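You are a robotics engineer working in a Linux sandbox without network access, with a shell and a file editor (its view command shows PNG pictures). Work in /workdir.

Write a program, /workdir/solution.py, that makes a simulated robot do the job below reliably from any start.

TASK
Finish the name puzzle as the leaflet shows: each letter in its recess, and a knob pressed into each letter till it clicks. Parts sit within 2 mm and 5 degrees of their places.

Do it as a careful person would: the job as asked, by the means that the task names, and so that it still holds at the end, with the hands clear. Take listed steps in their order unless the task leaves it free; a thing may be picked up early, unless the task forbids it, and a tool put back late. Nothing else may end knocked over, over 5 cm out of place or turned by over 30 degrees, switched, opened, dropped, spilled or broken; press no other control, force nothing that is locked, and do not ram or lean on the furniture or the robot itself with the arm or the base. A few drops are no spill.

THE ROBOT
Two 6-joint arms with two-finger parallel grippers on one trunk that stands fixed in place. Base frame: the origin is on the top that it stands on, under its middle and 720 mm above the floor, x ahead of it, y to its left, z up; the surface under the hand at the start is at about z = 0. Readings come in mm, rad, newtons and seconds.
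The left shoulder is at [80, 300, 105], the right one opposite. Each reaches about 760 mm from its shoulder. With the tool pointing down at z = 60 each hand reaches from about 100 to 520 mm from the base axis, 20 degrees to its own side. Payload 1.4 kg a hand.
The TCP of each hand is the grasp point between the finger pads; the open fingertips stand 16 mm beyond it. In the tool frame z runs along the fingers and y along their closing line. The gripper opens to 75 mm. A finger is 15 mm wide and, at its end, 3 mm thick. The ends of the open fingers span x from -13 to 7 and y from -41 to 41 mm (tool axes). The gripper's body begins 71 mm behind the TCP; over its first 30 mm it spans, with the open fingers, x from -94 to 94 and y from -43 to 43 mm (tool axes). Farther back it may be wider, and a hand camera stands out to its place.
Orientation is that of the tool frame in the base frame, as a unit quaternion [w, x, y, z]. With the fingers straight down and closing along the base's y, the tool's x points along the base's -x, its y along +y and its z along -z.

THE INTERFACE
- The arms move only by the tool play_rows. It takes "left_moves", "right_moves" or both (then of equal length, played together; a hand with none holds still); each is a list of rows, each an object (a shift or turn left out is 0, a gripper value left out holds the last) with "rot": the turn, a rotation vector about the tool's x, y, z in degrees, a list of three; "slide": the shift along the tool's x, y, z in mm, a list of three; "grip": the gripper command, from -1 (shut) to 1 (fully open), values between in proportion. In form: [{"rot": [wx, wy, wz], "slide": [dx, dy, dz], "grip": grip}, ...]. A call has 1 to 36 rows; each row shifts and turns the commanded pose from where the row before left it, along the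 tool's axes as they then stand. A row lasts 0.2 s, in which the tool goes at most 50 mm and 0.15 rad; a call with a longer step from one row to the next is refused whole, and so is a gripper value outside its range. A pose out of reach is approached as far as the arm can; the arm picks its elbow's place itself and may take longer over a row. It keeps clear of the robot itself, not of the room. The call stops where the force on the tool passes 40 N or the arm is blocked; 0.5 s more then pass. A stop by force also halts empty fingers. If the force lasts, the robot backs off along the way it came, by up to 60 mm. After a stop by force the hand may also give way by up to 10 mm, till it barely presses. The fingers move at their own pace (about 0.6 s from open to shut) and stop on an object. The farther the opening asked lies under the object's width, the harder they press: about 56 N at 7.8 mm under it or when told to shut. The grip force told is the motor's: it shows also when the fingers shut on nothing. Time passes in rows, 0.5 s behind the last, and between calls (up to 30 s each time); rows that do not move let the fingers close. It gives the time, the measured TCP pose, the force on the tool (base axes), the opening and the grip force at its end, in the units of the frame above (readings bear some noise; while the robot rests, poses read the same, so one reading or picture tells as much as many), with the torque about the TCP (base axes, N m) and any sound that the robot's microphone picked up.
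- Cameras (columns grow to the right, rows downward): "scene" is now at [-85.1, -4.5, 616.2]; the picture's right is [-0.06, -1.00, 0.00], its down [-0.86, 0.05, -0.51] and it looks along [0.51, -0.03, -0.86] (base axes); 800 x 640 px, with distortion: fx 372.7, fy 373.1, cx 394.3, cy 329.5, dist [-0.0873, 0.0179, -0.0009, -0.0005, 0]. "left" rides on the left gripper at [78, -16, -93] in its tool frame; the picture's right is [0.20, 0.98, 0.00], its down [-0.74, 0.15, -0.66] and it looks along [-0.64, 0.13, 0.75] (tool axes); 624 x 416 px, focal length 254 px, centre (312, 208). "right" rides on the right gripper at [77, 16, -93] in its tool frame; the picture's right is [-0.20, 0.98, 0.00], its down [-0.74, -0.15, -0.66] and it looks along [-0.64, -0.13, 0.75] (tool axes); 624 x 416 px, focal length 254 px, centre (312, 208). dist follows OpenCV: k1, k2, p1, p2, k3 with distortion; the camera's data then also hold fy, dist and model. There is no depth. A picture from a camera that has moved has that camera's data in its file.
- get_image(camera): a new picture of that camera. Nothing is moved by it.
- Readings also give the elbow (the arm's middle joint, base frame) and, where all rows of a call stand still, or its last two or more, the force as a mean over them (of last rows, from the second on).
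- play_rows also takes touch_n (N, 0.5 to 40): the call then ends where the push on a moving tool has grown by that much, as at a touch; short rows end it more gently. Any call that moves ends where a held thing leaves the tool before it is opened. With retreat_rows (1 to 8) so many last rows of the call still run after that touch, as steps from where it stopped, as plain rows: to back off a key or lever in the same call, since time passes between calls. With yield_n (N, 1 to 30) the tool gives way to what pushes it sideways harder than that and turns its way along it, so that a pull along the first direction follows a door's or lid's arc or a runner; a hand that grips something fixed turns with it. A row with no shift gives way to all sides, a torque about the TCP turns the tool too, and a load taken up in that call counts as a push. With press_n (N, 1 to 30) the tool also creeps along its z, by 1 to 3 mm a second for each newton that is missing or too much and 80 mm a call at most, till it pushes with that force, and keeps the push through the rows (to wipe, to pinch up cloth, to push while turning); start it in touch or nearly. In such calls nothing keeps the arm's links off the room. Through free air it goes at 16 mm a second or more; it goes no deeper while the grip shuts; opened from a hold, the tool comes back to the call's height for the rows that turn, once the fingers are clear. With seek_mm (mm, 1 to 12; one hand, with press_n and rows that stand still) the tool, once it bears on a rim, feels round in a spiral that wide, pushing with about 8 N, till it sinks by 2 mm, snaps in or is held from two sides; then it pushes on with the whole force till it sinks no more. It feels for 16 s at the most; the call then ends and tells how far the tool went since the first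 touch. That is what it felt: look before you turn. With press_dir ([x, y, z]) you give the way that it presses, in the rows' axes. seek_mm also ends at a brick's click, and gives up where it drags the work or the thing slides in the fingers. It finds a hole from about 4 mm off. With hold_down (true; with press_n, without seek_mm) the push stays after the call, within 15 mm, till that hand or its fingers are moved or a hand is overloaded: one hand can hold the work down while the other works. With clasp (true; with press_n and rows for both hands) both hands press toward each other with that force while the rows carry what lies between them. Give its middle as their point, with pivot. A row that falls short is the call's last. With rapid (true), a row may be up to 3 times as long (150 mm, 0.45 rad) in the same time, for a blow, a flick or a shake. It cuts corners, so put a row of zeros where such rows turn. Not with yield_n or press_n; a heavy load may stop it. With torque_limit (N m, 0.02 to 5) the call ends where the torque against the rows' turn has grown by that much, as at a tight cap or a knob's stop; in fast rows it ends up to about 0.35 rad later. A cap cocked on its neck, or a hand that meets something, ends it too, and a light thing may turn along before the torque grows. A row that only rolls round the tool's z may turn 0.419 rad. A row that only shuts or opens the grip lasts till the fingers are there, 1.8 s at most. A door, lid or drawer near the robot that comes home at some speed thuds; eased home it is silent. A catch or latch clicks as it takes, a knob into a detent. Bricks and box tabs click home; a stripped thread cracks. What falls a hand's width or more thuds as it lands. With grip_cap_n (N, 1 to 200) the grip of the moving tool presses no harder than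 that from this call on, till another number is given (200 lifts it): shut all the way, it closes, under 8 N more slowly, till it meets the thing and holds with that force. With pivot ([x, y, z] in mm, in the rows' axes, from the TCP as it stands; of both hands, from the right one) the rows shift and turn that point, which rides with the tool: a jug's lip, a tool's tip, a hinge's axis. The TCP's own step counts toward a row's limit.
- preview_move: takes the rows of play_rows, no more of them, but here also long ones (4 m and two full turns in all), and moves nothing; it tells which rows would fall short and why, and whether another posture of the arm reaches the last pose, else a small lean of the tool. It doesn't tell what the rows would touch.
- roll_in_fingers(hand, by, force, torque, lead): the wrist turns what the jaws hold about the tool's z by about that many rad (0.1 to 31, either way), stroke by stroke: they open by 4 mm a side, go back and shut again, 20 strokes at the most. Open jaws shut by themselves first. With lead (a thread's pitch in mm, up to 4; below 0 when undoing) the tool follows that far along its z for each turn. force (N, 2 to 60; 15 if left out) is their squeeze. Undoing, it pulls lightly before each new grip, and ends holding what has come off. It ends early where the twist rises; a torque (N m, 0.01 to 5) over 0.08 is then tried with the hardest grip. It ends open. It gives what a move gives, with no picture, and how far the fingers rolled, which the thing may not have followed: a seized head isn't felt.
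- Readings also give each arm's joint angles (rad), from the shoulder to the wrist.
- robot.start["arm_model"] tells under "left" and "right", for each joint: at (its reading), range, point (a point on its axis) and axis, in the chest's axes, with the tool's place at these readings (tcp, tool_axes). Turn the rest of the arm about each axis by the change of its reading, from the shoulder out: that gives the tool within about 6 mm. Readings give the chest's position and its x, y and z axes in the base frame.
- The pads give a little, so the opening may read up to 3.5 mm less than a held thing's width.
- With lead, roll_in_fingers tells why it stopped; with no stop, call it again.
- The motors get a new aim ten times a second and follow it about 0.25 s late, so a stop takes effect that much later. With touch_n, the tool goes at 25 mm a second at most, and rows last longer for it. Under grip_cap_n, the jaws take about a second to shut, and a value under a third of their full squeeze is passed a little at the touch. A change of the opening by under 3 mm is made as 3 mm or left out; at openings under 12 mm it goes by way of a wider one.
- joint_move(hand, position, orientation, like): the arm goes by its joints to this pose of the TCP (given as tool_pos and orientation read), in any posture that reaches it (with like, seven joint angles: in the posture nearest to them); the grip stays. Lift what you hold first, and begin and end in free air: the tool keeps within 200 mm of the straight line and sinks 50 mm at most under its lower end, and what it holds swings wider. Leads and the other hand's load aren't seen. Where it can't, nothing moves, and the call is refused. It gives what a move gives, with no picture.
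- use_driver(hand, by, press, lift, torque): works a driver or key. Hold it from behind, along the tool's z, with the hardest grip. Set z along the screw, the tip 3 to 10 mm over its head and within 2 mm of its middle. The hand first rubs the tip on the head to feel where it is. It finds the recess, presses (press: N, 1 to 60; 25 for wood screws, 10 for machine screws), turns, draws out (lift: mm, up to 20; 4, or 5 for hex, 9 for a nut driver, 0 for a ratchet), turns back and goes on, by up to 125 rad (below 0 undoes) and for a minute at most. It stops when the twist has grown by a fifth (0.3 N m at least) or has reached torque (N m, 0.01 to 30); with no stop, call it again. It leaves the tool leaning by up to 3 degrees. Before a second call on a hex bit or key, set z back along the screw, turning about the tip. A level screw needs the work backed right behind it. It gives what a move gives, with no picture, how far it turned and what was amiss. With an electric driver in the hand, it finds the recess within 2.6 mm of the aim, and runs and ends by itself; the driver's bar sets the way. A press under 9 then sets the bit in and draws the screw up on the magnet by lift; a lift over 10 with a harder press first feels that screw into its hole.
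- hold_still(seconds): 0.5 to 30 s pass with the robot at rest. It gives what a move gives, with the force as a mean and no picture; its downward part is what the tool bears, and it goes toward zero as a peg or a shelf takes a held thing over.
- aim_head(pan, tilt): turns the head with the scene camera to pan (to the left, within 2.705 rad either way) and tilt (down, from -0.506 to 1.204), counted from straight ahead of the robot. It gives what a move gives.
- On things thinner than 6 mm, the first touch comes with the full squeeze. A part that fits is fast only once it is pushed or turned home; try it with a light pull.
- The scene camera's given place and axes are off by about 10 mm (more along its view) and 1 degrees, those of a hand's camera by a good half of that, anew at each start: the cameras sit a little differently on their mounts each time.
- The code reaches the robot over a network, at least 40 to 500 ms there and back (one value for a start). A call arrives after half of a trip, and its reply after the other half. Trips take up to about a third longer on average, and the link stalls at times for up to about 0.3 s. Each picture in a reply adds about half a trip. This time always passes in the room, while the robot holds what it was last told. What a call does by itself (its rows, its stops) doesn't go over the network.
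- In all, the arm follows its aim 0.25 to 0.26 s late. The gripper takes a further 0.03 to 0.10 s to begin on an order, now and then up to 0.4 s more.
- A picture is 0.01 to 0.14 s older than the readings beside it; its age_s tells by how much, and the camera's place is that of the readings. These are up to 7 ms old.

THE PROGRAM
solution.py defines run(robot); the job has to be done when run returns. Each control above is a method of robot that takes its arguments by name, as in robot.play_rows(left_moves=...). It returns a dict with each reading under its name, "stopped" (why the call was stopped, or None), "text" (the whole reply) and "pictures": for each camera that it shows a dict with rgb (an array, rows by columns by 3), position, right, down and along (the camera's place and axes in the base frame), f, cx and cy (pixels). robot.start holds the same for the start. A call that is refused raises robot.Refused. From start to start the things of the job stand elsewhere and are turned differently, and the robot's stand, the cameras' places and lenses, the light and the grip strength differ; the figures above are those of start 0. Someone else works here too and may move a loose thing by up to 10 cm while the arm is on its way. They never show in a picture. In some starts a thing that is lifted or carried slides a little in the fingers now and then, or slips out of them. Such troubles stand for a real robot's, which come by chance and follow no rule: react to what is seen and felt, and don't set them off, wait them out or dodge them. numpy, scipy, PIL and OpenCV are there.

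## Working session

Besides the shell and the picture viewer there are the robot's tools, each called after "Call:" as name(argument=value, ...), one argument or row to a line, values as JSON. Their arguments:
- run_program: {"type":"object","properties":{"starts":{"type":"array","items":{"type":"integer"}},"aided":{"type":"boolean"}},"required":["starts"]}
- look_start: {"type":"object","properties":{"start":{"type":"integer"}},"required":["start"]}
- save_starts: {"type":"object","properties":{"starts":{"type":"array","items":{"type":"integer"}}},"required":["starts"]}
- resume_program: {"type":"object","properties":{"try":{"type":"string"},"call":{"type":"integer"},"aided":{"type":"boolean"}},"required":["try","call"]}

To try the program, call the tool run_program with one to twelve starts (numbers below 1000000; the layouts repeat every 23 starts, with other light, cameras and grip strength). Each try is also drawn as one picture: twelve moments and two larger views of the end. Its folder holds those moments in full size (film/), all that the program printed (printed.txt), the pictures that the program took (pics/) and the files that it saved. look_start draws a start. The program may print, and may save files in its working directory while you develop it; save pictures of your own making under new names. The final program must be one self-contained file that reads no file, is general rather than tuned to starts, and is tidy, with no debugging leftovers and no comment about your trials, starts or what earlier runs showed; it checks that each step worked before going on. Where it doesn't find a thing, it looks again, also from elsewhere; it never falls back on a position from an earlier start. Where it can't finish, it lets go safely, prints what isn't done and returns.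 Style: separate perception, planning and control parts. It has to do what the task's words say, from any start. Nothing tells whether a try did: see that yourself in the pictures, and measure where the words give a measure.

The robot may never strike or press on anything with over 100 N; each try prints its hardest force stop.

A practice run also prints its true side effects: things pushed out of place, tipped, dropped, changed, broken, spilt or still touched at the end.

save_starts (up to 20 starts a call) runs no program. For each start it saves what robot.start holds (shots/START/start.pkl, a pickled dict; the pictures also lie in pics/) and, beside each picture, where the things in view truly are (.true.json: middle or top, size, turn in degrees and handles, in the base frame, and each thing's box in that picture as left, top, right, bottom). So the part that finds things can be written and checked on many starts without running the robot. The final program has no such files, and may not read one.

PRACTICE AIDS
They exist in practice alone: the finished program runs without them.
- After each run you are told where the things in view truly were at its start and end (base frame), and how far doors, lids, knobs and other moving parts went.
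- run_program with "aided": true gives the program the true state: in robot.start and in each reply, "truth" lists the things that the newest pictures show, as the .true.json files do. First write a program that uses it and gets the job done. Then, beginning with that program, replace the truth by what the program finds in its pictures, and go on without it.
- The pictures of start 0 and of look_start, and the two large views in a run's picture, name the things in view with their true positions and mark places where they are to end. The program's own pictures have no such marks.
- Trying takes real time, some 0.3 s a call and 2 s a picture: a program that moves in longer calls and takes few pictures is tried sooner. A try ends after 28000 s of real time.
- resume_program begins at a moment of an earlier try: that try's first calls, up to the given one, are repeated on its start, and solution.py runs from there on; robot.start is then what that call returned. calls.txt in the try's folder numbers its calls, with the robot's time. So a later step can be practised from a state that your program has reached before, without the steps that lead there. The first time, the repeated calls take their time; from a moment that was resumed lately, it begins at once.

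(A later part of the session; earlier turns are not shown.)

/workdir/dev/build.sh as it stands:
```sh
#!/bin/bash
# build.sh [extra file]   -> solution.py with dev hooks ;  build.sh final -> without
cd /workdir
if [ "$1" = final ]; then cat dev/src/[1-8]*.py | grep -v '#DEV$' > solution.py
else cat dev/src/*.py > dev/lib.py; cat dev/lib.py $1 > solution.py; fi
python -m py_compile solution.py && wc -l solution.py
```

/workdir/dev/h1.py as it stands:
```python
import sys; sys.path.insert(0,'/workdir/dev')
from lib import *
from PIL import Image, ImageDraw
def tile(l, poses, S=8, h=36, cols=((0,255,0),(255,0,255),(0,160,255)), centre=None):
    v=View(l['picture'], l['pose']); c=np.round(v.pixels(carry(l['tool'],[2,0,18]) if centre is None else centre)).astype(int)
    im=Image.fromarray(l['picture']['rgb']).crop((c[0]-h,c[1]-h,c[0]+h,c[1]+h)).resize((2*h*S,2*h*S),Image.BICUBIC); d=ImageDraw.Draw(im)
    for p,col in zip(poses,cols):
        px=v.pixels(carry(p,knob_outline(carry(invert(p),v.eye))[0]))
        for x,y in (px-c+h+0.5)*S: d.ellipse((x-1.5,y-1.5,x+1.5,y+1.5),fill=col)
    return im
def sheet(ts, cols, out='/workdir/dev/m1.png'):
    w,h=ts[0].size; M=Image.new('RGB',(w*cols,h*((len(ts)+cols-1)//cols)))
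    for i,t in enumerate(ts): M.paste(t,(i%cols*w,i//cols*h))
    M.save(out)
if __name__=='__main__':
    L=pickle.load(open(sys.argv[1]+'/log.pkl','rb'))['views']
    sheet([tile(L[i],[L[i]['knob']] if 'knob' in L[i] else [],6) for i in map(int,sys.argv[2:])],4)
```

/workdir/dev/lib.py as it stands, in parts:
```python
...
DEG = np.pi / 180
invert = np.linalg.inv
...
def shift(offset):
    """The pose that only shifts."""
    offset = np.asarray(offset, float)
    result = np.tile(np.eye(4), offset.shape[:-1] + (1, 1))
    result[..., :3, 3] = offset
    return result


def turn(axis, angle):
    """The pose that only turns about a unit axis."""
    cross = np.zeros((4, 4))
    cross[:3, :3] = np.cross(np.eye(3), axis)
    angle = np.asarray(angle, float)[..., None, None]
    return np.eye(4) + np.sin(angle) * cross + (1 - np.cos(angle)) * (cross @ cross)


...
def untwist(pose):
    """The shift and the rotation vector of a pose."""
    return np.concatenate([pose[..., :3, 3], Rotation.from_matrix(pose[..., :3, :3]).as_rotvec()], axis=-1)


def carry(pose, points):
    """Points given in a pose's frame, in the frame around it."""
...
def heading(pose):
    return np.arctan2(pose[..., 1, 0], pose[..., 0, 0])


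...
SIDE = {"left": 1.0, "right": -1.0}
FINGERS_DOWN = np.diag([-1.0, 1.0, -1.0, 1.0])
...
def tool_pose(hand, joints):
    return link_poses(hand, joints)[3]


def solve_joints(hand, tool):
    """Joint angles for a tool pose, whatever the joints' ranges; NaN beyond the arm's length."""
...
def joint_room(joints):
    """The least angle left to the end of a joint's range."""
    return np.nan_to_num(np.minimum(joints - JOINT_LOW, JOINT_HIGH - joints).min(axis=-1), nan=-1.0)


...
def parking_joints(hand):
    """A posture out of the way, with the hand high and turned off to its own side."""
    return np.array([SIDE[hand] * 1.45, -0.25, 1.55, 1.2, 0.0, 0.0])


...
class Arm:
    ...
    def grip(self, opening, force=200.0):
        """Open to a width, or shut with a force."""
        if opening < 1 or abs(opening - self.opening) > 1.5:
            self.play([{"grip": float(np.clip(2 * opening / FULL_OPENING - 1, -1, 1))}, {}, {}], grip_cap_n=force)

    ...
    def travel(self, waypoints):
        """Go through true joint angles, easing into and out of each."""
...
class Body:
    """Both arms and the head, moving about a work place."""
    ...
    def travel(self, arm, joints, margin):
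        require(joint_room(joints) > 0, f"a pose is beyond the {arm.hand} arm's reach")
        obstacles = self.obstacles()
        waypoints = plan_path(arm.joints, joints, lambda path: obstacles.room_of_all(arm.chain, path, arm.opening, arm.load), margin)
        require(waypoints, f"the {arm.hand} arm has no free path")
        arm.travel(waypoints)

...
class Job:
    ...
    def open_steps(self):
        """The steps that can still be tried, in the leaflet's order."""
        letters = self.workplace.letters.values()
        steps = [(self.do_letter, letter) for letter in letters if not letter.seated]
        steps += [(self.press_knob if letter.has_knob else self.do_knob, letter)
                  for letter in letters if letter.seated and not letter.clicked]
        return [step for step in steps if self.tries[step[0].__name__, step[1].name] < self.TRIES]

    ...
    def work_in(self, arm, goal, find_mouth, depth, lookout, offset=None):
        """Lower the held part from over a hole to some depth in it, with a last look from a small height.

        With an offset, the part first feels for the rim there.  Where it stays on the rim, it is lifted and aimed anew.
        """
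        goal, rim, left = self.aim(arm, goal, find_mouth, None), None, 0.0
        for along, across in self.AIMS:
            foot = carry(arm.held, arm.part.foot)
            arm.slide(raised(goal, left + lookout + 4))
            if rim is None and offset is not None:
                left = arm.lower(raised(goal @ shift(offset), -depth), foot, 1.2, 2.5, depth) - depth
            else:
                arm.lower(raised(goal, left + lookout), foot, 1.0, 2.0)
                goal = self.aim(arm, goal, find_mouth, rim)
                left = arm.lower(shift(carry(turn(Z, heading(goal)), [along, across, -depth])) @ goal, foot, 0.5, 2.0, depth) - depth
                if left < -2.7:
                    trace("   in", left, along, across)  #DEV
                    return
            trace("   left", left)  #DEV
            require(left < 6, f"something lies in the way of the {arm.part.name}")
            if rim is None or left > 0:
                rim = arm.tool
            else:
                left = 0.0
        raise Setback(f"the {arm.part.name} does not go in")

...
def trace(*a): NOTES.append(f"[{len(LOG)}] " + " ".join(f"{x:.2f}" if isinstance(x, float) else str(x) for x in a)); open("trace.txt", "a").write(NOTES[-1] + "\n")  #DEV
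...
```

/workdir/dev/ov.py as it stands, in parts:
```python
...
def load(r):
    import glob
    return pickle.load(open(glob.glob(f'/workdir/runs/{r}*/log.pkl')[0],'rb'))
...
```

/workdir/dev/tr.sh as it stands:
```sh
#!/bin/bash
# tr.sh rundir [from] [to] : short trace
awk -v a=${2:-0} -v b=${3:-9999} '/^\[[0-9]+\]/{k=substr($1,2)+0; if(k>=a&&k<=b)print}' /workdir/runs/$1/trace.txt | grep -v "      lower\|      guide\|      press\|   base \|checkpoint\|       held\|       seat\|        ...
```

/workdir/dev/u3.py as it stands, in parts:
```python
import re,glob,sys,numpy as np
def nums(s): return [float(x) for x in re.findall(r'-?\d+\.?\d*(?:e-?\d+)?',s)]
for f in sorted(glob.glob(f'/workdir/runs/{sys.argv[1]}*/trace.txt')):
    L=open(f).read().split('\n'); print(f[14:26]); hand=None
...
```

```bash
cd /workdir && cat > dev/u5.py <<'EOF'
from ov import *
import re,glob
def nums(s): return [float(x) for x in re.findall(r'-?\d+\.?\d*(?:e-?\d+)?',s)]
R={'L':[], 'K':[]}
for f in sorted(glob.glob(f'/workdir/runs/{sys.argv[1]}*/trace.txt')):
    L=open(f).read().split('\n'); G=pickle.load(open(f.replace('trace.txt','log.pkl'),'rb')); out=[]; lefts=[]
    for i,l in enumerate(L):
        if '=====' in l: step=l.split()[2:4]; lefts=[]
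        if '   move ' in l: hand=l.split()[2][0]; mv=l.split()[5:8]
        if '   aim' in l: k=int(l[1:l.index(']')])-1; dep=nums(l)[-1]
        if '   left ' in l: lefts.append(round(nums(l)[-1],1))
        if '   in ' in l or 'does not go in' in l:
            miss=np.array(nums(L[i-1] if '   in ' in l else L[i-2])[2:8]); h=heading(G['views'][k]['tool'])
            o=carry(turn(Z,-h),-miss[:3])[:2]+(nums(l)[-2:] if '   in ' in l else 0)
            print(f[18:25],k,step[0][3:],step[1],hand,'hd %4.0f'%(h/DEG),mv if step[0]=='do_letter' else '',lefts,'dep',dep,'off',o if '   in ' in l else 'FAIL', miss[3:] )
            if '   in ' in l: R['L' if step[0]=='do_letter' else 'K'].append((*o,len(lefts)))
for k,v in R.items(): print(k,len(v),np.mean(v,0),np.std(v,0))
EOF
python dev/u5.py 026
```

```text
start47 17 letter H r hd    0 ['46', '7.50', '12.00'] [-0.5] dep 0.81 off [-0.01 -1.41] [-0.04  0.02 -0.17]
start47 23 letter A r hd  -16 ['49.80', '7.50', '12.00'] [-1.5] dep 1.58 off [-0.61  0.01] [-0.13  0.19  0.11]
start47 31 letter Z l hd   90 ['56', '7.50', '0.00'] [-4.3, -1.5, 3.8] dep 0.63 off [ 0.92 -0.26] [-0.02 -0.28  0.01]
start47 37 letter E r hd   90 ['56', '7.50', '18.00'] [-0.6] dep -0.0 off [-0.66  0.43] [ 0.04 -0.04 -0.04]
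start47 46 letter L r hd  -90 ['56', '7.50', '6.00'] [-1.4] dep 0.72 off [0.27 0.34] [-0.01  0.04 -0.24]
start47 63 knob H r hd  -99  [] dep 0.0 off [-0.42 -0.34] [ 0.04 -0.05  0.17]
start47 70 knob A r hd  -90  [] dep 0.0 off [0.34 0.69] [-0.13  0.23  0.05]
start47 78 knob Z l hd  101  [-1.1] dep 0.71 off [ 0.89 -0.25] [-0.25 -0.48  0.05]
start47 88 knob E r hd  -99  [] dep 0.0 off [ 0.39 -0.11] [ 0.16 -0.29 -0.06]
start47 102 knob L r hd -109  [] dep 0.0 off [-0.14  1.03] [-0.11  0.01 -0.17]
start48 15 letter H l hd  179 ['46', '7.50', '-6.00'] [-0.0] dep -0.01 off [-0.05  0.04] [-0.02  0.2   0.17]
start48 24 letter A l hd  -91 ['56', '7.50', '12.00'] [-2.5] dep 1.68 off [-0.23 -0.21] [-0.22  0.33  0.05]
start48 30 letter Z l hd   89 ['56', '7.50', '6.00'] [-0.5] dep 0.19 off [0.44 0.13] [-0.02  0.09  0.09]
start48 39 letter E l hd   89 ['56', '7.50', '0.00'] [-0.2] dep -0.19 off [-0.87 -0.44] [ 0.18  0.28 -0.12]
start48 48 letter L l hd   90 ['56', '7.50', '6.00'] [-1.9] dep 0.41 off [-0.43  0.65] [-0.07  0.04 -0.22]
start48 84 knob A l hd   89  [-1.9] dep 1.48 off [-0.94  0.3 ] [ 0.18  0.16 -0.11]
start48 110 knob E r hd  119  [-1.5] dep 1.66 off [ 0.02 -0.78] [ 0.07 -0.07 -0.23]
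start48 117 knob L r hd -101  [] dep 0.0 off [-1.11  1.39] [ 0.09  0.06 -0.36]
start50 17 letter H r hd    0 ['46', '7.50', '12.00'] [-2.4] dep 2.3 off [-0.27  0.34] [-0.01 -0.1  -0.02]
start50 23 letter A r hd  164 ['49.80', '7.50', '0.00'] [-2.2] dep 2.9 off [-0.29 -1.02] [ 0.1   0.02 -0.11]
start50 30 letter Z l hd    1 ['44', '7.50', '18.00'] [-0.3, -2.1] dep 0.43 off [-0.84 -1.02] [-0.28 -0.   -0.26]
start50 37 letter E r hd   91 ['56', '7.50', '18.00'] [-0.7] dep 0.03 off [0.73 1.13] [-0.24  0.25  0.14]
start50 53 letter L r hd  -92 ['56', '7.50', '0.00'] [1.3, 0.2, -1.1, 0.3, -1.8, -1.4, -1.5, -0.3, -2.0] dep -1.88 off FAIL [-0.2  -0.07 -0.17]
start50 58 letter L r hd  -90 ['56', '7.50', '12.00'] [-0.7] dep -1.42 off [-0.51  0.1 ] [-0.17  0.4   0.08]
start50 74 knob H r hd -100  [0.0, -1.8] dep -0.45 off [-0.3  -0.53] [-0.05 -0.14 -0.12]
start50 84 knob A r hd  -80  [-0.1, -0.6, 0.2] dep 0.16 off [ 1.39 -0.27] [-0.1   0.   -0.03]
start50 100 knob Z r hd  -90  [] dep 0.0 off [1.04 0.96] [-0.14 -0.06 -0.1 ]
start50 112 knob E r hd  -90  [] dep 0.0 off [0.53 1.4 ] [ 0.15 -0.07  0.14]
start51 19 letter H l hd  179 ['46', '7.50', '-6.00'] [0.1] dep -0.48 off [-0.48  0.54] [-0.06  0.15  0.05]
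start51 25 letter A r hd  -18 ['49.80', '7.50', '12.00'] [-1.1] dep 0.26 off [-0.25 -0.79] [ 0.11 -0.   -0.01]
start51 31 letter Z l hd   90 ['56', '7.50', '-12.00'] [1.2] dep -0.28 off [0.3  0.29] [ 0.22 -0.04  0.05]
start51 37 letter E r hd  -90 ['56', '7.50', '6.00'] [0.0] dep -0.05 off [-0.4   0.05] [-0.14 -0.18 -0.08]
start51 46 letter L l hd   91 ['56', '7.50', '0.00'] [-0.1, 0.3, 1.2, -1.8] dep -4.38 off [-1.14 -0.52] [ 0.17  0.12 -0.07]
start51 56 knob H l hd   90  [] dep 0.0 off [-0.02  0.32] [-0.01 -0.04  0.04]
start51 63 knob A l hd   70  [] dep 0.0 off [-0.1  -0.02] [ 0.19  0.07 -0.09]
start51 72 knob Z r hd  -80  [] dep 0.0 off [-0.42  0.14] [ 0.04 -0.15  0.09]
start51 84 knob E l hd   90  [-1.0] dep 0.83 off [-0.32  0.52] [0.   0.1  0.05]
start51 97 knob L l hd   90  [-0.2] dep 0.57 off [ 0.07 -0.42] [0.17 0.16 0.04]
start52 25 letter H l hd -180 ['46', '7.50', '-6.00'] [-0.6, 0.1, -0.2, -0.0, -0.0, -0.2, -0.1, -0.3, -0.0] dep 0.13 off FAIL [0.1  0.22 0.04]
start52 30 letter H l hd  -90 ['56', '7.50', '6.00'] [-2.3] dep 2.21 off [0.06 0.43] [-0.2   0.13 -0.09]
start52 40 letter A l hd  -88 ['56', '7.50', '6.00'] [-2.1] dep 1.18 off [0.39 0.24] [ 0.13 -0.18  0.03]
start52 46 letter Z l hd   92 ['56', '7.50', '18.00'] [1.2] dep -1.66 off [0.77 0.01] [ 0.01  0.23 -0.05]
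start52 60 letter E l hd   91 ['56', '7.50', '6.00'] [0.2] dep -0.75 off [-0.88  1.02] [-0.06 -0.03 -0.27]
start52 73 letter L l hd   93 ['56', '7.50', '6.00'] [0.0, -2.2, 0.1, -2.0, 0.8] dep -4.42 off [-0.4   1.34] [ 0.31 -0.07 -0.35]
start52 79 knob H l hd  -90  [] dep 0.0 off [ 0.27 -0.68] [0.25 0.03 0.31]
start52 86 knob A l hd   91  [] dep 0.0 off [ 0.5 -0.4] [ 0.11 -0.04 -0.09]
start52 136 knob E l hd   90  [] dep 0.0 off [0.33 0.46] [ 0.2  -0.16 -0.19]
start52 146 knob L r hd -100  [] dep 0.0 off [0.25 0.19] [0.06 0.03 0.23]
start53 21 letter H l hd -180 ['46', '7.50', '-6.00'] [0.2, -0.7] dep -0.01 off [0.13 0.11] [-0.21  0.16 -0.02]
start53 31 letter A r hd  -18 ['49.80', '7.50', '12.00'] [-0.2, 2.0] dep -2.05 off [-0.01  0.47] [-0.31  0.06  0.12]
start53 38 letter Z l hd    0 ['44', '7.50', '12.00'] [-0.3, -1.1] dep -0.38 off [0.59 0.36] [-0.08 -0.28  0.02]
start53 44 letter E r hd  -90 ['56', '7.50', '-12.00'] [0.1] dep -1.05 off [-0.23  0.21] [-0.03  0.31  0.08]
start53 54 letter L r hd   90 ['56', '7.50', '0.00'] [-3.9, -1.4] dep 1.37 off [0.22 1.2 ] [-0.07  0.06  0.24]
start53 69 knob H r hd -100  [] dep 0.0 off [-0.25 -1.  ] [ 0.09 -0.   -0.01]
start53 76 knob A l hd   90  [] dep 0.0 off [0.26 0.36] [-0.07 -0.16 -0.01]
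start53 85 knob Z r hd  -80  [] dep 0.0 off [-0.25  0.69] [-0.01  0.3  -0.07]
start53 102 knob E r hd -101  [] dep 0.0 off [-1.2  -0.48] [0.1  0.05 0.25]
start53 116 knob L r hd -111  [] dep 0.0 off [-0.14  0.16] [-0.12 -0.13 -0.09]
start54 19 letter H l hd -180 ['46', '7.50', '-6.00'] [-1.2] dep 0.43 off [ 0.07 -0.41] [-0.43 -0.14  0.44]
start54 25 letter A l hd   91 ['56', '7.50', '0.00'] [-2.2] dep 1.93 off [ 0.2  -0.13] [ 0.3   0.09 -0.05]
start54 34 letter Z l hd   90 ['56', '7.50', '12.00'] [-3.7, -1.8, 3.3] dep 0.53 off [1.69 0.13] [-0.22  0.05 -0.01]
start54 40 letter E r hd  -89 ['56', '7.50', '12.00'] [-0.6] dep 0.35 off [0.06 0.69] [ 0.03 -0.16  0.62]
start54 50 letter L r hd -179 ['40', '7.50', '0.00'] [-0.7, -2.4] dep 2.02 off [-0.01 -0.73] [-0.02  0.14  0.01]
start54 59 knob H l hd   81  [0.4] dep -0.04 off [0.36 0.54] [ 0.24 -0.32 -0.42]
start54 96 knob Z r hd  -99  [] dep 0.0 off [0.58 0.19] [ 0.08 -0.06 -0.05]
start54 316 letter L r hd  -90 ['56', '4.00', '12.00'] [-1.6] dep -0.18 off [-0.43  0.32] [-0.15 -4.59  0.27]
start56 22 letter H l hd  180 ['46', '7.50', '-6.00'] [-4.9, 5.0, -1.3] dep 0.52 off [ 1.22 -0.27] [-0.05 -0.06 -0.12]
start56 29 letter A l hd   88 ['56', '7.50', '6.00'] [-2.2, -1.8] dep 1.17 off [-0.74 -1.17] [ 0.38 -0.   -0.05]
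start56 35 letter Z l hd   90 ['56', '7.50', '6.00'] [-0.3] dep -0.07 off [ 0.92 -0.47] [ 0.07  0.14 -0.06]
start56 52 letter E l hd    0 ['42', '7.50', '12.00'] [-3.5, -1.2, -1.3, -2.2, 1.4, 0.3, -1.5, -0.6, 0.9] dep 0.58 off FAIL [ 0.1  -0.28  0.12]
start56 57 letter E r hd  -89 ['56', '7.50', '12.00'] [-0.4] dep -0.26 off [ 0.08 -0.21] [-0.18 -0.18 -0.01]
start56 69 letter L r hd -179 ['40', '7.50', '0.00'] [-0.4] dep 0.46 off [ 0.31 -0.29] [0.14 0.04 0.16]
start56 139 knob Z r hd  -70  [] dep 0.0 off [-0.52 -0.24] [ 0.19 -0.16 -0.18]
start56 146 knob E r hd -100  [] dep 0.0 off [-0.33 -1.21] [ 0.37 -0.3  -0.26]
start56 158 knob L r hd -160  [] dep 0.0 off [-0.34 -0.55] [-0.    0.33 -0.11]
L 41 [-0.01  0.03  1.49] [0.6  0.62 0.91]
K 31 [0.01 0.07 0.35] [0.57 0.64 0.7 ]
```

```bash
cd /workdir && grep -h "   recess" runs/026_*/trace.txt | sed 's/  */ /g' | python -c "
import sys,re,numpy as np
A=[]
for l in sys.stdin:
    n=[float(x) for x in re.findall(r'-?\d+\.?\d*',l)]
    A.append(n[1:])
    if n[-1]>2.5: print(l.strip())
A=np.array(A); g=A[A[:,0]>0.6]; print(len(g),g.mean(0).round(2),g.std(0).round(2))
"; cat dev/c11.py; dev/tr.sh 026_start53 44 60;  dev/tr.sh 026_start53 86 98
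```

```text
[105] recess A 1.00 51 [-1.44 0.58 -0.45 -2.21 0.95 -0.53] 1.04 misfit 2.67
[119] recess H 0.99 101 [ 0.66 5.3 -0.04 0.33 -0.42 0.01] 0.29 misfit 7.49
[128] recess Z 0.24 19 [ 0.59 -1.94 1.48 -2.53 -2.62 0.41] 3.69 misfit 4.74
[32] recess H 0.98 130 [-1.51 -0.14 -3.92 0.69 1.21 -0.23] -3.10 misfit 3.08
[48] recess Z 0.99 105 [-0.75 -0.2 -1.45 -0.68 1.45 0.69] -0.58 misfit 2.56
[62] recess E 0.95 132 [ 0.61 -0.14 -2.29 -1.02 0.9 0.75] -1.46 misfit 2.54
[36] recess Z 1.00 95 [-0.97 -0.12 -1.74 -0.47 1.09 0.26] -1.10 misfit 2.78
95 [ 9.600e-01  8.408e+01 -1.000e-02 -2.400e-01 -9.000e-01 -4.300e-01
  2.600e-01  1.200e-01 -3.800e-01  1.810e+00] [ 0.07 31.88  0.69  0.77  0.86  0.7   0.89  0.33  0.94  0.75]
from ov import *
lib.trace=lambda *a:print(*[f'{x:.2f}' if isinstance(x,float) else x for x in a]) if 'recess' in a[0] else None
G=load('021')
for i,name,k in [(17,'H',0),(23,'A',1),(29,'H',2),(29,'A',2),(34,'Z',2),(40,'E',3),(65,'E',4),(66,'E',4),(71,'E',4),(71,'Z',4),(72,'E',4),(73,'A',4),(73,'Z',4),(65,'L',4),(66,'L',4),(71,'L',4),(72,'L',4),(73,'L',4)]+[(116,n,4) for n in 'HAZE']:
    l=G['views'][i]; v=mkview(l); W=Workplace(G['base'])
    for n in NAME[:k]: W.letters[n].seated=True; W.letters[n].pose=seat_pose(W.base,n); W.letters[n].has_knob=i>100
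    v.hide_knobs(W); print(i,end=' '); seat_misfit(v,name,W)
[44] aim [-0.65 -1.44 33.08] depth 0.00
[44] left 0.10
[45] aim [-0.28 0.11 2.23] depth -1.05
[45] in -3.82 0 0
[46] recess E 0.94 113 [ 0.43 -0.56 -0.43 -0.35 0.51 0.05] -0.07 misfit 1.49
[46] ===== do_letter L 985.00
[47] letter L [363. 366.85 7.25] 89.32 [0.16 0.51] 0.96 65
[47] stands [0. 0. 0.15 0. 0. ]
[47] move left False 9.42 16 7.50 -36.00
[48] hover [ 0.32 -0.71 -1.23 -0.41 0.3 0.05] 0.93 67
[48] grip 14.90 16
[49] SETBACK the L is not seen well in the fingers
[49] laid -4.24 [170.19 25.35 38.85]
[49] ===== do_letter L 1054.60
[50] letter L [190.85 13.2 6.08] 29.73 [ 0.19 -0.53] 0.91 62
[50] move right True 1.67 56 7.50 0.00
[51] hover [ 0.19 0.37 -0.61 0.22 -0.23 0.25] 0.91 93
[51] grip 55.10 56
[53] aim [-4.72 -2.34 33.81] depth 0.00
[53] left -3.85
[54] aim [1.13 1.61 2.85] depth 1.76
[54] left -1.39
[55] aim [1.17 0.01 2.8 ] depth 1.37
[55] in -4.68 0 0
[56] recess L 0.92 84 [ 0.1 -0.46 -1.96 -0.86 0.38 -0.15] -1.41 misfit 1.96
[56] ===== do_knob H 1204.50
[57] knob 0.87 [ 375.48 -170.17 11.65] [ 0.08 0.99 -0.12] 0
[57] move right True 7.35 7.00 75.34 [ 7.58 17.71] [ 0.14 -0. 15.08]
[58] hover [ 0.17 -0.38 -0.67 0.27 0.02 0. ]
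[58] touch -0.07 5.00
[58] grip 11.60 13.00
[58] expected [ 0.02 0. 14.17] 75.13
[59] held knob [ 0.85 0.27 14.96] 85.06 0.74 11.60
[59] pivot [139. -12.8 4.5] 32.06
[60] held knob [ 0.63 0.27 15.27] 81.59 0.37 11.60
[60] sighted L 0.99 101 [-0.13 0.72 -2.11]
[86] held knob [-6.11 0.14 12.29] 12.93 -0.55 11.60
[86] letter [-0.41 -1.46 -0.97 -0.05 0.09 -0.04] 0.94 98
[86] aim [-0.92 -0.8 12.3 ] depth 0.00
[86] in -5.06 0 0
[86] HEARD snap
[86] ===== do_knob E 1852.00
[87] knob 0.88 [ 219.84 -402.11 11.65] [ 0.88 -0.47 -0.12] 0
[87] move right False 8.52 7.00 -91.00 [ 7.97 -0. ] [ 0.09 0. 10.12]
[88] hover [ 0.08 -0.74 -0.3 -0.1 0.7 -0. ]
[88] touch -0.22 5.00
[88] grip 11.60 13.00
[88] expected [-0.05 0. 10.03] -90.83
[89] held knob [-0.56 -0.11 10.17] -90.90 0.46 11.60
[89] laid -0.45 [196.52 6.18 23.12]
[89] ===== do_knob E 1929.30
[90] knob 0.88 [191.7 6.4 11.65] [-0.86 0.5 -0.12] 0
[90] move right True 3.69 7.00 75.00 [7.97 0. ] [ 0.09 0. 10.12]
[91] hover [ 0.12 -1.27 0.17 -0.44 -0.49 -0. ]
[91] touch 0.48 5.00
[91] grip 11.60 13.00
[91] expected [ 0.94 0. 10.15] 74.52
[92] held knob [ 0.22 -0.11 10.57] 75.47 -0.33 11.60
[92] pivot [181. -22. -11.] 36.00
[93] held knob [-0.03 -0.17 10.98] 75.22 -0.14 11.60
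[93] sighted L 0.79 59 [-1.45 1.63 -1.57]
[94] held knob [-3.18 0. 10.85] 10.12 -1.49 11.90
[95] held knob [-3.19 -1.17 10.53] -52.82 -0.52 11.60
[95] letter [ 0.72 -1.18 -0.92 -0.05 0.01 0.04] 0.95 128
[95] SETBACK the knob has swung in the fingers
[95] laid 11.36 [184.34 -2.07 23.54]
[95] ===== do_knob E 2075.20
[96] knob 0.68 [158.41 -37.84 11.23] [-0.62 -0.77 -0.14] 0
[96] SETBACK a knob is no longer where it was
[96] ===== do_knob E 2098.20
[97] knob 0.78 [158.98 -37.28 10.97] [-0.62 -0.76 -0.2 ] 0
[97] move right True 3.23 7.00 70.29 [7.97 0. ] [ 0.09 -0. 10.23]
[98] hover [ 0.12 0.44 -0.37 -1.59 -0.32 -0.03]
[98] touch 0.52 5.00
[98] grip 11.90 13.00
[98] expected [-0.24 0. 10.07] 70.30
```

```bash
cd /workdir && dev/tr.sh 026_start50 101 118; echo; dev/tr.sh 026_start51 73 92; echo; dev/tr.sh 026_start54 172 180;  dev/tr.sh 026_start54 306 340
```

```text
[101] held knob [-1.53 0.18 11.24] 11.02 0.07 11.70
[101] letter [-0.19 -1.61 -0.75 0. -0.02 0.09] 0.85 99
[101] aim [-0.47 1.72 12. ] depth 0.00
[101] in -5.15 0 0
[101] HEARD snap
[101] ===== do_knob E 2027.30
[102] stands [0.15 0. 0. 0. 0. ]
[102] knob 0.67 [152.12 243.92 5.93] [ 0.99 -0.14 -0.1 ] 0
[102] move right False 19.23 7.00 120.21 [-35.03 -17.71] [ 6.09 0. 14.69]
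[103] hover [ 1.32 6.64 -15.19 2.93 0.52 0.02]
[103] touch 5.45 5.00
[103] SETBACK something is in the way of the fingers
[103] ===== do_knob E 2097.20
[104] knob 0.84 [150.54 241.53 9.5 ] [ 0.98 -0.15 -0.13] 0
[104] move left False 10.48 7.00 -104.09 [22.95 9.95] [-2. 0. 11.1]
[105] hover [-0.14 1.68 0.76 0.48 -0.48 0.01]
[105] touch 1.09 5.00
[105] grip 11.70 13.00
[105] expected [-2.12 0. 11.34] -104.42
[106] held knob [ 0.66 0.14 11.69] -104.19 -1.05 11.70
[106] laid 0.51 [185.53 33.02 23.54]
[106] ===== do_knob E 2177.00
[107] knob 0.88 [181.49 33.59 11.65] [-0.44 -0.89 -0.12] 0
[107] move right True 3.78 7.00 75.00 [7.97 0. ] [ 0.09 -0. 10.12]
[108] hover [-0.01 0.71 0.41 -0.21 -0.44 -0. ]
[108] touch 1.72 5.00
[108] grip 11.70 13.00
[108] expected [ 0.6 0. 10.11] 75.70
[109] held knob [ 0.32 -0.16 10.21] 77.55 -0.89 11.70
[109] pivot [181. -22. -11.] 36.00
[110] held knob [-0.09 -0.2 10.73] 75.85 -0.69 11.70
[110] sighted L 0.88 79 [-1.66 1.09 -0.39]
[111] held knob [-1.85 0.25 10.93] 8.87 -1.03 11.70
[112] held knob [-2.18 0.02 11.07] 10.16 0.02 11.70
[112] letter [-0.19 -1.36 -1.11 -0.08 0.07 0.32] 0.84 88
[112] aim [-0.6 -3.63 21.68] depth 0.00
[113] held knob [-2.23 0.19 11.34] 9.95 -0.63 11.70
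[113] letter [ 0.35 -1.19 -0.7 -0.12 0.17 0.59] 0.88 102
[113] aim [-0.63 0.88 12.02] depth 0.00
[113] in -4.86 0 0
[113] HEARD snap
[113] ===== do_knob L 2304.50
[114] knob 0.65 [109.88 181.77 5.65] [ 0.13 -0.98 -0.12] 0
[114] move right True 9.96 7.00 115.00 [-30.36 0. ] [5.44 0. 9.5 ]
[114] STOPPED time_s: 2351.4
[114] SETBACK the right arm was stopped: out of reach
[114] ===== do_knob L 2353.90
[116] stands [0.08 0. 0. 0. 0. ]
[116] knob 0.65 [108.56 181.57 5.65] [ 0.12 -0.98 -0.12] 0
[116] move right True 10.11 7.00 115.11 [-29.9 9.95] [ 5.37 0. 12.71]
[116] STOPPED time_s: 2403.1
[116] SETBACK the right arm was stopped: out of reach
[116] ===== do_knob L 2405.30
[118] knob 0.61 [108.69 181.56 5.65] [ 0.11 -0.99 -0.12] 0
[118] push right [109.59 204.96 2.89] [109.59 183.96 2.89] [ 0. 0.34 -0.94]
[118] STOPPED time_s: 2462.9
[118] SETBACK the right arm was stopped: out of reach
[118] ===== do_knob L 2465.20

[73] held knob [-3.99 0.34 10.92] 13.00 -1.30 11.80
[73] letter [-0.4 -1.75 -0.72 -0.11 0.08 0.27] 0.94 99
[73] aim [-1.53 0.36 10.79] depth 0.00
[73] in -4.98 0 0
[73] HEARD snap
[73] ===== do_knob E 1151.00
[74] stands [0. 0. 0. 0.27 0.24]
[74] knob 0.72 [ 320.56 -355.56 11.65] [ 0.31 0.94 -0.12] 0
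[74] move right True 3.81 7.00 59.11 [22.95 9.95] [-2. 0. 13.13]
[75] hover [ 0.04 0.24 -0.35 -0.45 0.18 -0. ]
[75] touch 5.01 5.00
[75] SETBACK something is in the way of the fingers
[75] ===== do_knob E 1191.00
[76] stands [0. 0. 0.18 0. 0. ]
[76] knob 0.90 [337.98 321.3 11.65] [ 0.08 0.99 -0.12] 0
[76] move left True 4.99 7.00 75.11 [7.85 9.95] [ 0.1 -0. 12.89]
[77] hover [ 0.06 1.25 0.16 0.37 -0.28 0. ]
[77] touch 0.53 5.00
[77] grip 11.50 13.00
[77] expected [ 0.17 0. 12.16] 74.80
[78] held knob [ 0.84 0.27 12.96] 82.39 -0.94 11.50
[78] pivot [100. -52. -11.] 43.00
[79] held knob [ 0.33 0.34 13.7 ] 76.96 0.13 11.50
[79] sighted E 0.88 67 [-1.49 1.93 -0.53]
[80] held knob [-5.96 0.55 13.4 ] 68.97 -2.84 11.80
[80] pivot [100. -52. -11.] 36.00
[81] held knob [-5.97 0.4 13.29] 56.02 -0.40 11.80
[81] sighted E 0.91 81 [ 0.19 1.92 -0.55]
[82] held knob [-7.22 -0.09 13.15] 7.23 0.74 11.80
[83] held knob [-7.44 -0.07 13.19] 8.43 0.17 11.80
[83] letter [-1.78 0.44 -1.37 -0.05 0.16 0.22] 0.98 119
[83] aim [-2.96 -3.21 22.61] depth 0.00
[84] held knob [-7.63 0.23 13.04] 8.86 -0.42 11.80
[84] letter [-0.71 -0.75 -1.14 -0.09 0.09 0.18] 0.91 94
[84] aim [ 0.44 0.91 11.55] depth 0.00
[84] left -0.99
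[85] held knob [-7.61 0.14 12.91] 9.17 -0.31 11.80
[85] letter [-1.16 -0.09 -1.17 -0.11 0.07 0.04] 0.94 99
[85] aim [-1.24 0.7 11.87] depth 0.83
[85] in -4.56 0 0
[85] HEARD snap
[85] ===== do_knob L 1372.50
[86] knob 0.76 [ 322.79 -355.02 11.65] [ 0.31 0.94 -0.12] 0
[86] move right True 2.99 7.00 59.11 [22.95 9.95] [-2. 0. 13.13]
[87] hover [ 0.21 2.16 -2.03 -0.2 -0.48 -0. ]
[87] touch 4.92 5.00
[87] grip 11.50 13.00
[87] expected [-1.57 0. 13.24] 58.42
[88] held knob [-0.83 0.19 13.79] 53.51 1.11 11.50
[88] pivot [139. -12.8 4.5] 22.00
[89] held knob [-1.27 0.07 14.12] 54.07 0.70 11.50
[89] sighted L 0.96 98 [-0.32 0.67 -0.62]
[90] held knob [-1.91 -0.36 14.03] -24.76 -3.87 11.50
[90] SETBACK the knob is sliding out of the fingers
[90] laid 6.85 [165.15 -18.36 33.45]
[90] ===== do_knob L 1461.50
[91] knob 0.88 [172.14 -31.6 11.65] [ 0.56 0.82 -0.12] 0
[91] move left True 4.01 7.00 75.00 [7.97 0. ] [ 0.09 -0. 10.12]
[92] hover [-0.11 0.8 1.29 -0.52 0.21 -0.01]
[92] touch 1.19 5.00
[92] grip 11.80 13.00
[92] expected [ 1.12 0. 10.14] 75.29

[172] held knob [ 1.21 -0.15 10.89] 81.10 -0.01 11.60
[172] sighted L 0.08 8 [1.58 1.59 3.33]
[173] held knob [ 1.2 -0.31 11.33] 82.03 0.82 11.60
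[173] pivot [139. -12.8 4.5] 29.03
[174] held knob [ 1.13 -0.22 11.04] 80.79 0.07 11.60
[174] sighted L 0.05 5 [1.15 1.54 2.23]
[175] held knob [ 1.12 -0.33 11.43] 81.19 0.63 11.60
[175] SETBACK the knob does not swing into line
[175] laid -1.78 [183.49 16.02 24.36]
[175] ===== do_knob E 3441.70
[176] knob 0.92 [ 209.74 -266.72 11.65] [ 0.95 -0.28 -0.12] 0
[176] move right False 8.75 7.00 -75.00 [-7.97 0. ] [ 2.31 0. 10.12]
[177] hover [ 0.02 -0.41 0.01 0.18 1.27 0. ]
[177] touch -0.06 5.00
[177] grip 11.70 13.00
[177] expected [ 2.45 0. 10. ] -74.96
[178] held knob [ 2.6 0.12 10.24] -75.32 -1.24 11.60
[178] laid -0.50 [187.6 -55.2 23.47]
[178] ===== do_knob E 3497.30
[179] knob 0.89 [190.01 7.81 11.65] [ 0.45 -0.88 -0.12] 0
[179] knob 0.79 [187.31 -50.12 11.65] [ 0.02 0.99 -0.12] 1
[179] move right True 2.37 7.00 67.00 [15.79 0. ] [-1.01 -0. 10.33]
[180] hover [ 0.17 -0.65 -1.3 -0.29 0.53 -0. ]
[180] touch 1.22 5.00
[180] grip 11.70 13.00
[180] expected [-0.55 0. 10.45] 67.14
[306] held knob [ 1.45 0.57 11.15] 52.40 0.33 11.60
[306] pivot [-151. -21. 4.5] 22.00
[307] held knob [ 1.54 0.32 11.53] 80.92 -1.59 11.60
[307] sighted H 0.96 109 [ 0.51 -1.14 -0.47]
[308] held knob [ 0.76 -0.08 11.42] -4.69 0.55 11.60
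[308] pivot [-79.3 -28. 4.5] 12.69
[309] held knob [ 0.93 -0.03 11.53] -5.06 -0.32 11.60
[309] sighted A 0.87 58 [ 1.11 -0.81 -1.15]
[310] held knob [ 0.85 -0.11 11.84] 3.45 -1.07 11.60
[311] held knob [ 0.61 -0.24 12.11] 3.68 1.43 11.60
[311] letter [ 0. -0. 0. 0. 0. 0.] 0.00 0
[311] SETBACK the L is not seen under the knob
[311] laid 0.18 [193.77 -46.71 37.74]
[311] ===== do_letter L 6115.10
[312] recess L 0.00 0 [ 0. 0. 0. 0. 0. -0.] 0.00 misfit 0.00
[312] knob 0.69 [227.48 -28.76 11.65] [ 0.93 0.35 -0.12] 0
[313] recess L 0.00 0 [ 0. 0. 0. 0. 0. -0.] 0.00 misfit 0.00
[313] letter L [232.09 -96.04 11.81] -118.05 [-7.42 9.13] 0.99 79
[313] knob 0.85 [227.56 -29.41 11.65] [ 0.96 0.24 -0.12] 1
[313] move right True 2.40 56 4.00 12.00
[314] hover [-0.77 1.99 2.09 1.58 -0.38 1.2 ] 0.83 70
[314] grip 55.40 56
[316] aim [-4.45 -4.18 36.84] depth 0.00
[316] left -1.61
[317] aim [ 0.3 -0.01 0.95] depth -0.18
[317] in -4.03 0 0
[318] recess L 0.75 74 [ 0.39 -0.66 0.13 -0.83 -0.85 0.07] 0.83 misfit 1.00
[318] ===== do_knob L 6192.70
[319] knob 0.85 [187.47 6.36 11.65] [ 0.5 -0.86 -0.12] 1
[319] knob 0.76 [229.61 -30.73 12.85] [ 0.98 0.2 -0.02] 1
[319] SETBACK a knob is no longer where it was
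[320] recess H 0.99 82 [ 0.48 0.18 -0.03 -1.83 0.22 0.36] 0.95 misfit 1.67
[320] recess A 1.00 98 [-0.19 0.18 -0.71 -1.12 -0.12 -0.6 ] -0.10 misfit 1.34
[320] recess Z 0.84 78 [ 1.3 -0.3 -1.74 0.28 0.08 0.39] -1.58 misfit 1.69
[320] recess E 0.00 0 [-0. 0. 0. 0. -0. 0.] 0.00 misfit 0.00
[320] recess L 0.00 0 [ 0. 0. 0. 0. -0. -0.] 0.00 misfit 0.00
[321] recess E 0.98 109 [ 0.4 -0.65 1.31 -1.77 0.02 0.95] 2.18 misfit 1.60
[321] recess L 0.95 38 [-0.36 -0.32 -1.66 -0.77 0.61 -0.37] -1.08 misfit 1.71
```

```bash
cd /workdir && grep -l preview dev/*.py; cat dev/e12.py; cat dev/n33.py; ls runs/025_start0; grep -A22 STOPPED runs/026_start50/trace.txt | grep "right_tool_pos\|right_joint\|reach,"| cut -c1-200
```

```text
dev/e12.py

def run(robot):
    body=Body(robot); out=[]; rng=np.random.default_rng(1)
    for arm in body.arms:
        arm.regain_command()
    for arm,op,n in ((body.arms[0],75,130),(body.arms[1],75,130),(body.arms[0],20,130),(body.arms[1],20,130)):
        arm.grip(op); h=arm.hand; k=0
        while k<n:
            az=rng.uniform(-1.5,1.5); z=rng.uniform(10,130)
            att=turn(Z,rng.uniform(-np.pi,np.pi))@FINGERS_DOWN@turn(Y,rng.uniform(-45,35)*DEG)@turn(X,rng.uniform(-25,25)*DEG)
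            rs=np.arange(200,50,-5.0); d=np.array([np.cos(az),np.sin(az),0])
            tools=shift(arm_foot(h)+np.outer(rs,d)+z*Z)@att
            q=solve_joints(h,tools); ok=joint_room(q)>0.03; m=ok.argmin() if not ok.all() else len(ok)
            if m<10: continue
            path=np.vstack([np.linspace(arm.command,q[0],7)[:-1],q[:m]])
            poses=tool_pose(h,path)
            rows=[{"slide": s[:3].tolist(), "rot": (s[3:]/DEG).tolist()} for s in untwist(invert(poses[:-1])@poses[1:])]
            try: r=robot.preview_move(**{h+'_moves':rows}); txt=r['text']
            except robot.Refused as e: txt='REFUSED '+str(e)
            out.append((h,op,path[1:],txt)); k+=1
            if len(out)<6: print(txt)
    pickle.dump(out,open('probe.pkl','wb'))
from ov import *
import glob,re
G=load('024_start24'); N=re.split(r'\n(?=\[\d+\] )',open('/workdir/runs/024_start24/trace.txt').read())
im=Image.new('RGB',(1400,1000),'white'); dr=ImageDraw.Draw(im)
for row,(t0,t1) in enumerate(((163,164),(92,93))):
  P=[p for p in G['plays'] if G['views'][t0]['time']-0.1<=p['time']<=G['views'][t1]['time']]
  for p in P: print(p['n'],(p['cmd']-P[0]['q'])*1e3,(p['q']-P[0]['q'])*1e3,(p['cmd']-p['q'])*1e3)
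  print()
calls.txt
film
film.png
pics
printed.txt
probe.pkl
solution.py
right_tool_pos: [121.6, 196.7, 53.3]
right_joint angles: [1.419, 0.531, 0.0, 1.51, 0.496, 1.424, -0.236]
right hand out of reach, approached as far as the arm can: row 24 (row 24: the arm would meet the robot's body; short by 13.0 mm and 0.035 rad)
right_tool_pos: [123.4, 195.0, 65.8]
right_joint angles: [1.358, 0.55, 0.0, 1.435, 0.586, 1.253, -0.204]
right hand out of reach, approached as far as the arm can: row 14 (row 14: the arm would meet the robot's body; short by 13.0 mm and 0.017 rad)
right_tool_pos: [114.6, 207.1, 56.1]
right_joint angles: [1.353, 0.623, 0.0, 1.358, 0.756, 1.489, 1.353]
right hand out of reach, approached as far as the arm can: row 17 (row 17: the arm would meet the robot's body; short by 8.0 mm and 0.017 rad)
right_tool_pos: [120.0, 195.2, 55.5]
right_joint angles: [1.421, 0.529, 0.0, 1.503, 0.513, 1.421, -0.227]
right hand out of reach, approached as far as the arm can: row 18 (row 18: the arm would meet the robot's body; short by 13.0 mm and 0.035 rad)
right_tool_pos: [121.1, 194.8, 59.4]
right_joint angles: [1.356, 0.564, 0.0, 1.435, 0.583, 1.243, -0.192]
right hand out of reach, approached as far as the arm can: row 13 (row 13: the arm would meet the robot's body; short by 12.0 mm and 0.035 rad)
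right_tool_pos: [108.9, 206.7, 50.4]
right_joint angles: [1.363, 0.628, 0.0, 1.37, 0.745, 1.489, 1.363]
right hand out of reach, approached as far as the arm can: row 1 (row 1: the arm would meet the robot's body; short by 4.0 mm and 0.0 rad)
right_tool_pos: [108.8, 206.7, 50.2]
right_joint angles: [1.363, 0.628, 0.0, 1.37, 0.745, 1.489, 1.363]
right hand out of reach, approached as far as the arm can: row 1 (row 1: the arm would meet the robot's body; short by 15.0 mm and 0.017 rad)
right_tool_pos: [119.5, 192.6, 55.8]
right_joint angles: [1.422, 0.529, 0.0, 1.494, 0.536, 1.424, -0.232]
right hand out of reach, approached as far as the arm can: row 11 (row 11: the arm would meet the robot's body; short by 13.0 mm and 0.035 rad)
right_tool_pos: [121.9, 195.8, 66.0]
right_joint angles: [1.347, 0.45, 0.0, 1.653, 0.319, 1.232, -0.143]
right hand out of reach, approached as far as the arm can: row 14 (row 14: the arm would meet the robot's body; short by 14.0 mm and 0.035 rad)
right_tool_pos: [112.9, 203.1, 55.2]
right_joint angles: [1.323, 0.778, 0.0, 1.084, 0.958, 1.323, 0.829]
right hand out of reach, approached as far as the arm can: row 21 (row 21: the arm would meet the robot's body; short by 14.0 mm and 0.017 rad)
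right_tool_pos: [121.9, 193.7, 57.7]
right_joint angles: [1.339, 0.475, 0.0, 1.639, 0.342, 1.192, -0.202]
right hand out of reach, approached as far as the arm can: row 13 (row 13: the arm would meet the robot's body; short by 13.0 mm and 0.017 rad)
```

```bash
cd /workdir && cat > dev/e13.py <<'EOF'

def run(robot):
    body=Body(robot); out=[]; rng=np.random.default_rng(1)
    for arm in body.arms:
        arm.travel([arm.joints, parking_joints(arm.hand)])
    for arm,op,n in ((body.arms[0],26,220),(body.arms[1],26,220),(body.arms[1],70,100)):
        arm.grip(op); h=arm.hand; k=0; s=SIDE[h]
        mid=np.array([-s*0.9,0.1,1.7,1.0,0,0]); arm.travel([arm.joints,mid])
        while k<n:
            y=-s*rng.uniform(-180,330); z=rng.uniform(12,130)
            att=turn(Z,rng.uniform(-np.pi,np.pi))@FINGERS_DOWN@turn(Y,rng.uniform(-45,35)*DEG)@turn(X,rng.uniform(-30,30)*DEG)
            xs=np.arange(220,70,-5.0)
            tools=shift(np.c_[xs,0*xs+y,0*xs+z])@att
            q=solve_joints(h,tools); ok=joint_room(q)>0.03; m=ok.argmin() if not ok.all() else len(ok)
            if m<20: continue
            path=np.vstack([np.linspace(arm.command,q[0],7)[:-1],q[:m]])
            poses=tool_pose(h,path)
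            rows=[{"slide": s_[:3].tolist(), "rot": (s_[3:]/DEG).tolist()} for s_ in untwist(invert(poses[:-1])@poses[1:])]
            try: r=robot.preview_move(**{h+'_moves':rows}); txt=r['text']
            except robot.Refused as e: txt='REFUSED '+str(e)
            out.append((h,op,path[1:],txt)); k+=1
        arm.travel([arm.joints, parking_joints(arm.hand)])
    pickle.dump(out,open('probe.pkl','wb'))
EOF
dev/build.sh dev/e13.py; cat dev/n31.py
```

```text
2604 solution.py
from ov import *
import glob,re
A=[];Gd={}
for f in sorted(glob.glob('/workdir/runs/024*/trace.txt')):
    N=open(f).read().split('\n'); g=0
    for k,line in enumerate(N):
        if ' lower -5.00' in line and (' left ' in N[k-1] and 'move' not in N[k-1]):
            A.append([float(x) for x in re.findall(r'\[([^\]]*)\]',line)[1].split()])
        if ' guide ' in line:
            Gd.setdefault(g,[]).append([float(x) for x in re.findall(r'\[([^\]]*)\]',line)[1].split()]); g+=1
        else: g=0
A=np.array(A); print(len(A),'after slide: mean',A.mean(0),'sd',A.std(0),np.percentile(length(A[:,:2]),[50,90,99]))
for g in range(14):
    a=np.array(Gd[g]); print(g,len(a),'z mean %.2f sd %.2f'%(a[:,2].mean(),a[:,2].std()),'xy',np.percentile(length(a[:,:2]),[50,90,99]),'z',np.percentile(a[:,2],[1,10,90,99]))
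```

Call:
run_program(
  starts=[0],
)

```text
start 0: the program ran to its end; ended at 131 s after 553 calls; force stops 0; side effects: none; picture: runs/027_start0/film.png
truly, at the start (base frame, mm): puzzle letter middle [239.0, -318.0, 14.0], turned -107.0 degrees; puzzle letter middle [197.0, -224.0, 14.0], turned 6.0 degrees; puzzle letter middle [204.0, 209.0, 14.0], turned 36.0 degrees; puzzle letter middle [158.0, -395.0, 14.0], turned 92.0 degrees; puzzle letter middle [331.0, 252.0, 14.0], turned 111.0 degrees; puzzle knob middle [377.0, 301.0, 12.0], turned 41.0 degrees; puzzle knob middle [199.0, 86.0, 12.0], turned -168.0 degrees; puzzle knob middle [306.0, 399.0, 6.0], turned -95.0 degrees; puzzle knob middle [353.0, -477.0, 6.0], turned -57.0 degrees; puzzle knob middle [369.0, -272.0, 12.0], turned -109.0 degrees; name puzzle base middle [295.0, -50.0, 12.0], turned -90.0 degrees; project board middle [275.0, -50.0, 8.0], turned -90.0 degrees; yellow t-shirt middle [140.0, 540.0, 32.0], its own corners (two of the hem, then the upper outer ends) [[144.0, 461.0, 1.0], [141.0, 533.0, 1.0], [244.0, 579.0, 1.0], [65.0, 479.0, 1.0]], the middle of its top edge [165.0, 634.0, 2.0], 21% lying open; leaflet middle [502.0, 41.0, 273.0], turned -89.0 degrees; dish of teal paint middle [710.0, 340.0, 148.0], turned 90.0 degrees; round gift tag middle [715.0, -288.0, 154.0], turned 90.0 degrees
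truly, at the end (base frame, mm): puzzle letter middle [239.0, -318.0, 14.0], turned -107.0 degrees; puzzle letter middle [197.0, -224.0, 14.0], turned 6.0 degrees; puzzle letter middle [204.0, 209.0, 14.0], turned 36.0 degrees; puzzle letter middle [158.0, -395.0, 14.0], turned 92.0 degrees; puzzle letter middle [331.0, 252.0, 14.0], turned 111.0 degrees; puzzle knob middle [377.0, 301.0, 12.0], turned 41.0 degrees; puzzle knob middle [199.0, 86.0, 12.0], turned -168.0 degrees; puzzle knob middle [306.0, 399.0, 6.0], turned -95.0 degrees; puzzle knob middle [353.0, -477.0, 6.0], turned -57.0 degrees; puzzle knob middle [369.0, -272.0, 12.0], turned -109.0 degrees; yellow t-shirt middle [140.0, 540.0, 32.0], its own corners (two of the hem, then the upper outer ends) [[144.0, 461.0, 1.0], [141.0, 533.0, 1.0], [244.0, 579.0, 1.0], [65.0, 479.0, 1.0]], the middle of its top edge [165.0, 634.0, 2.0], 21% lying open
```

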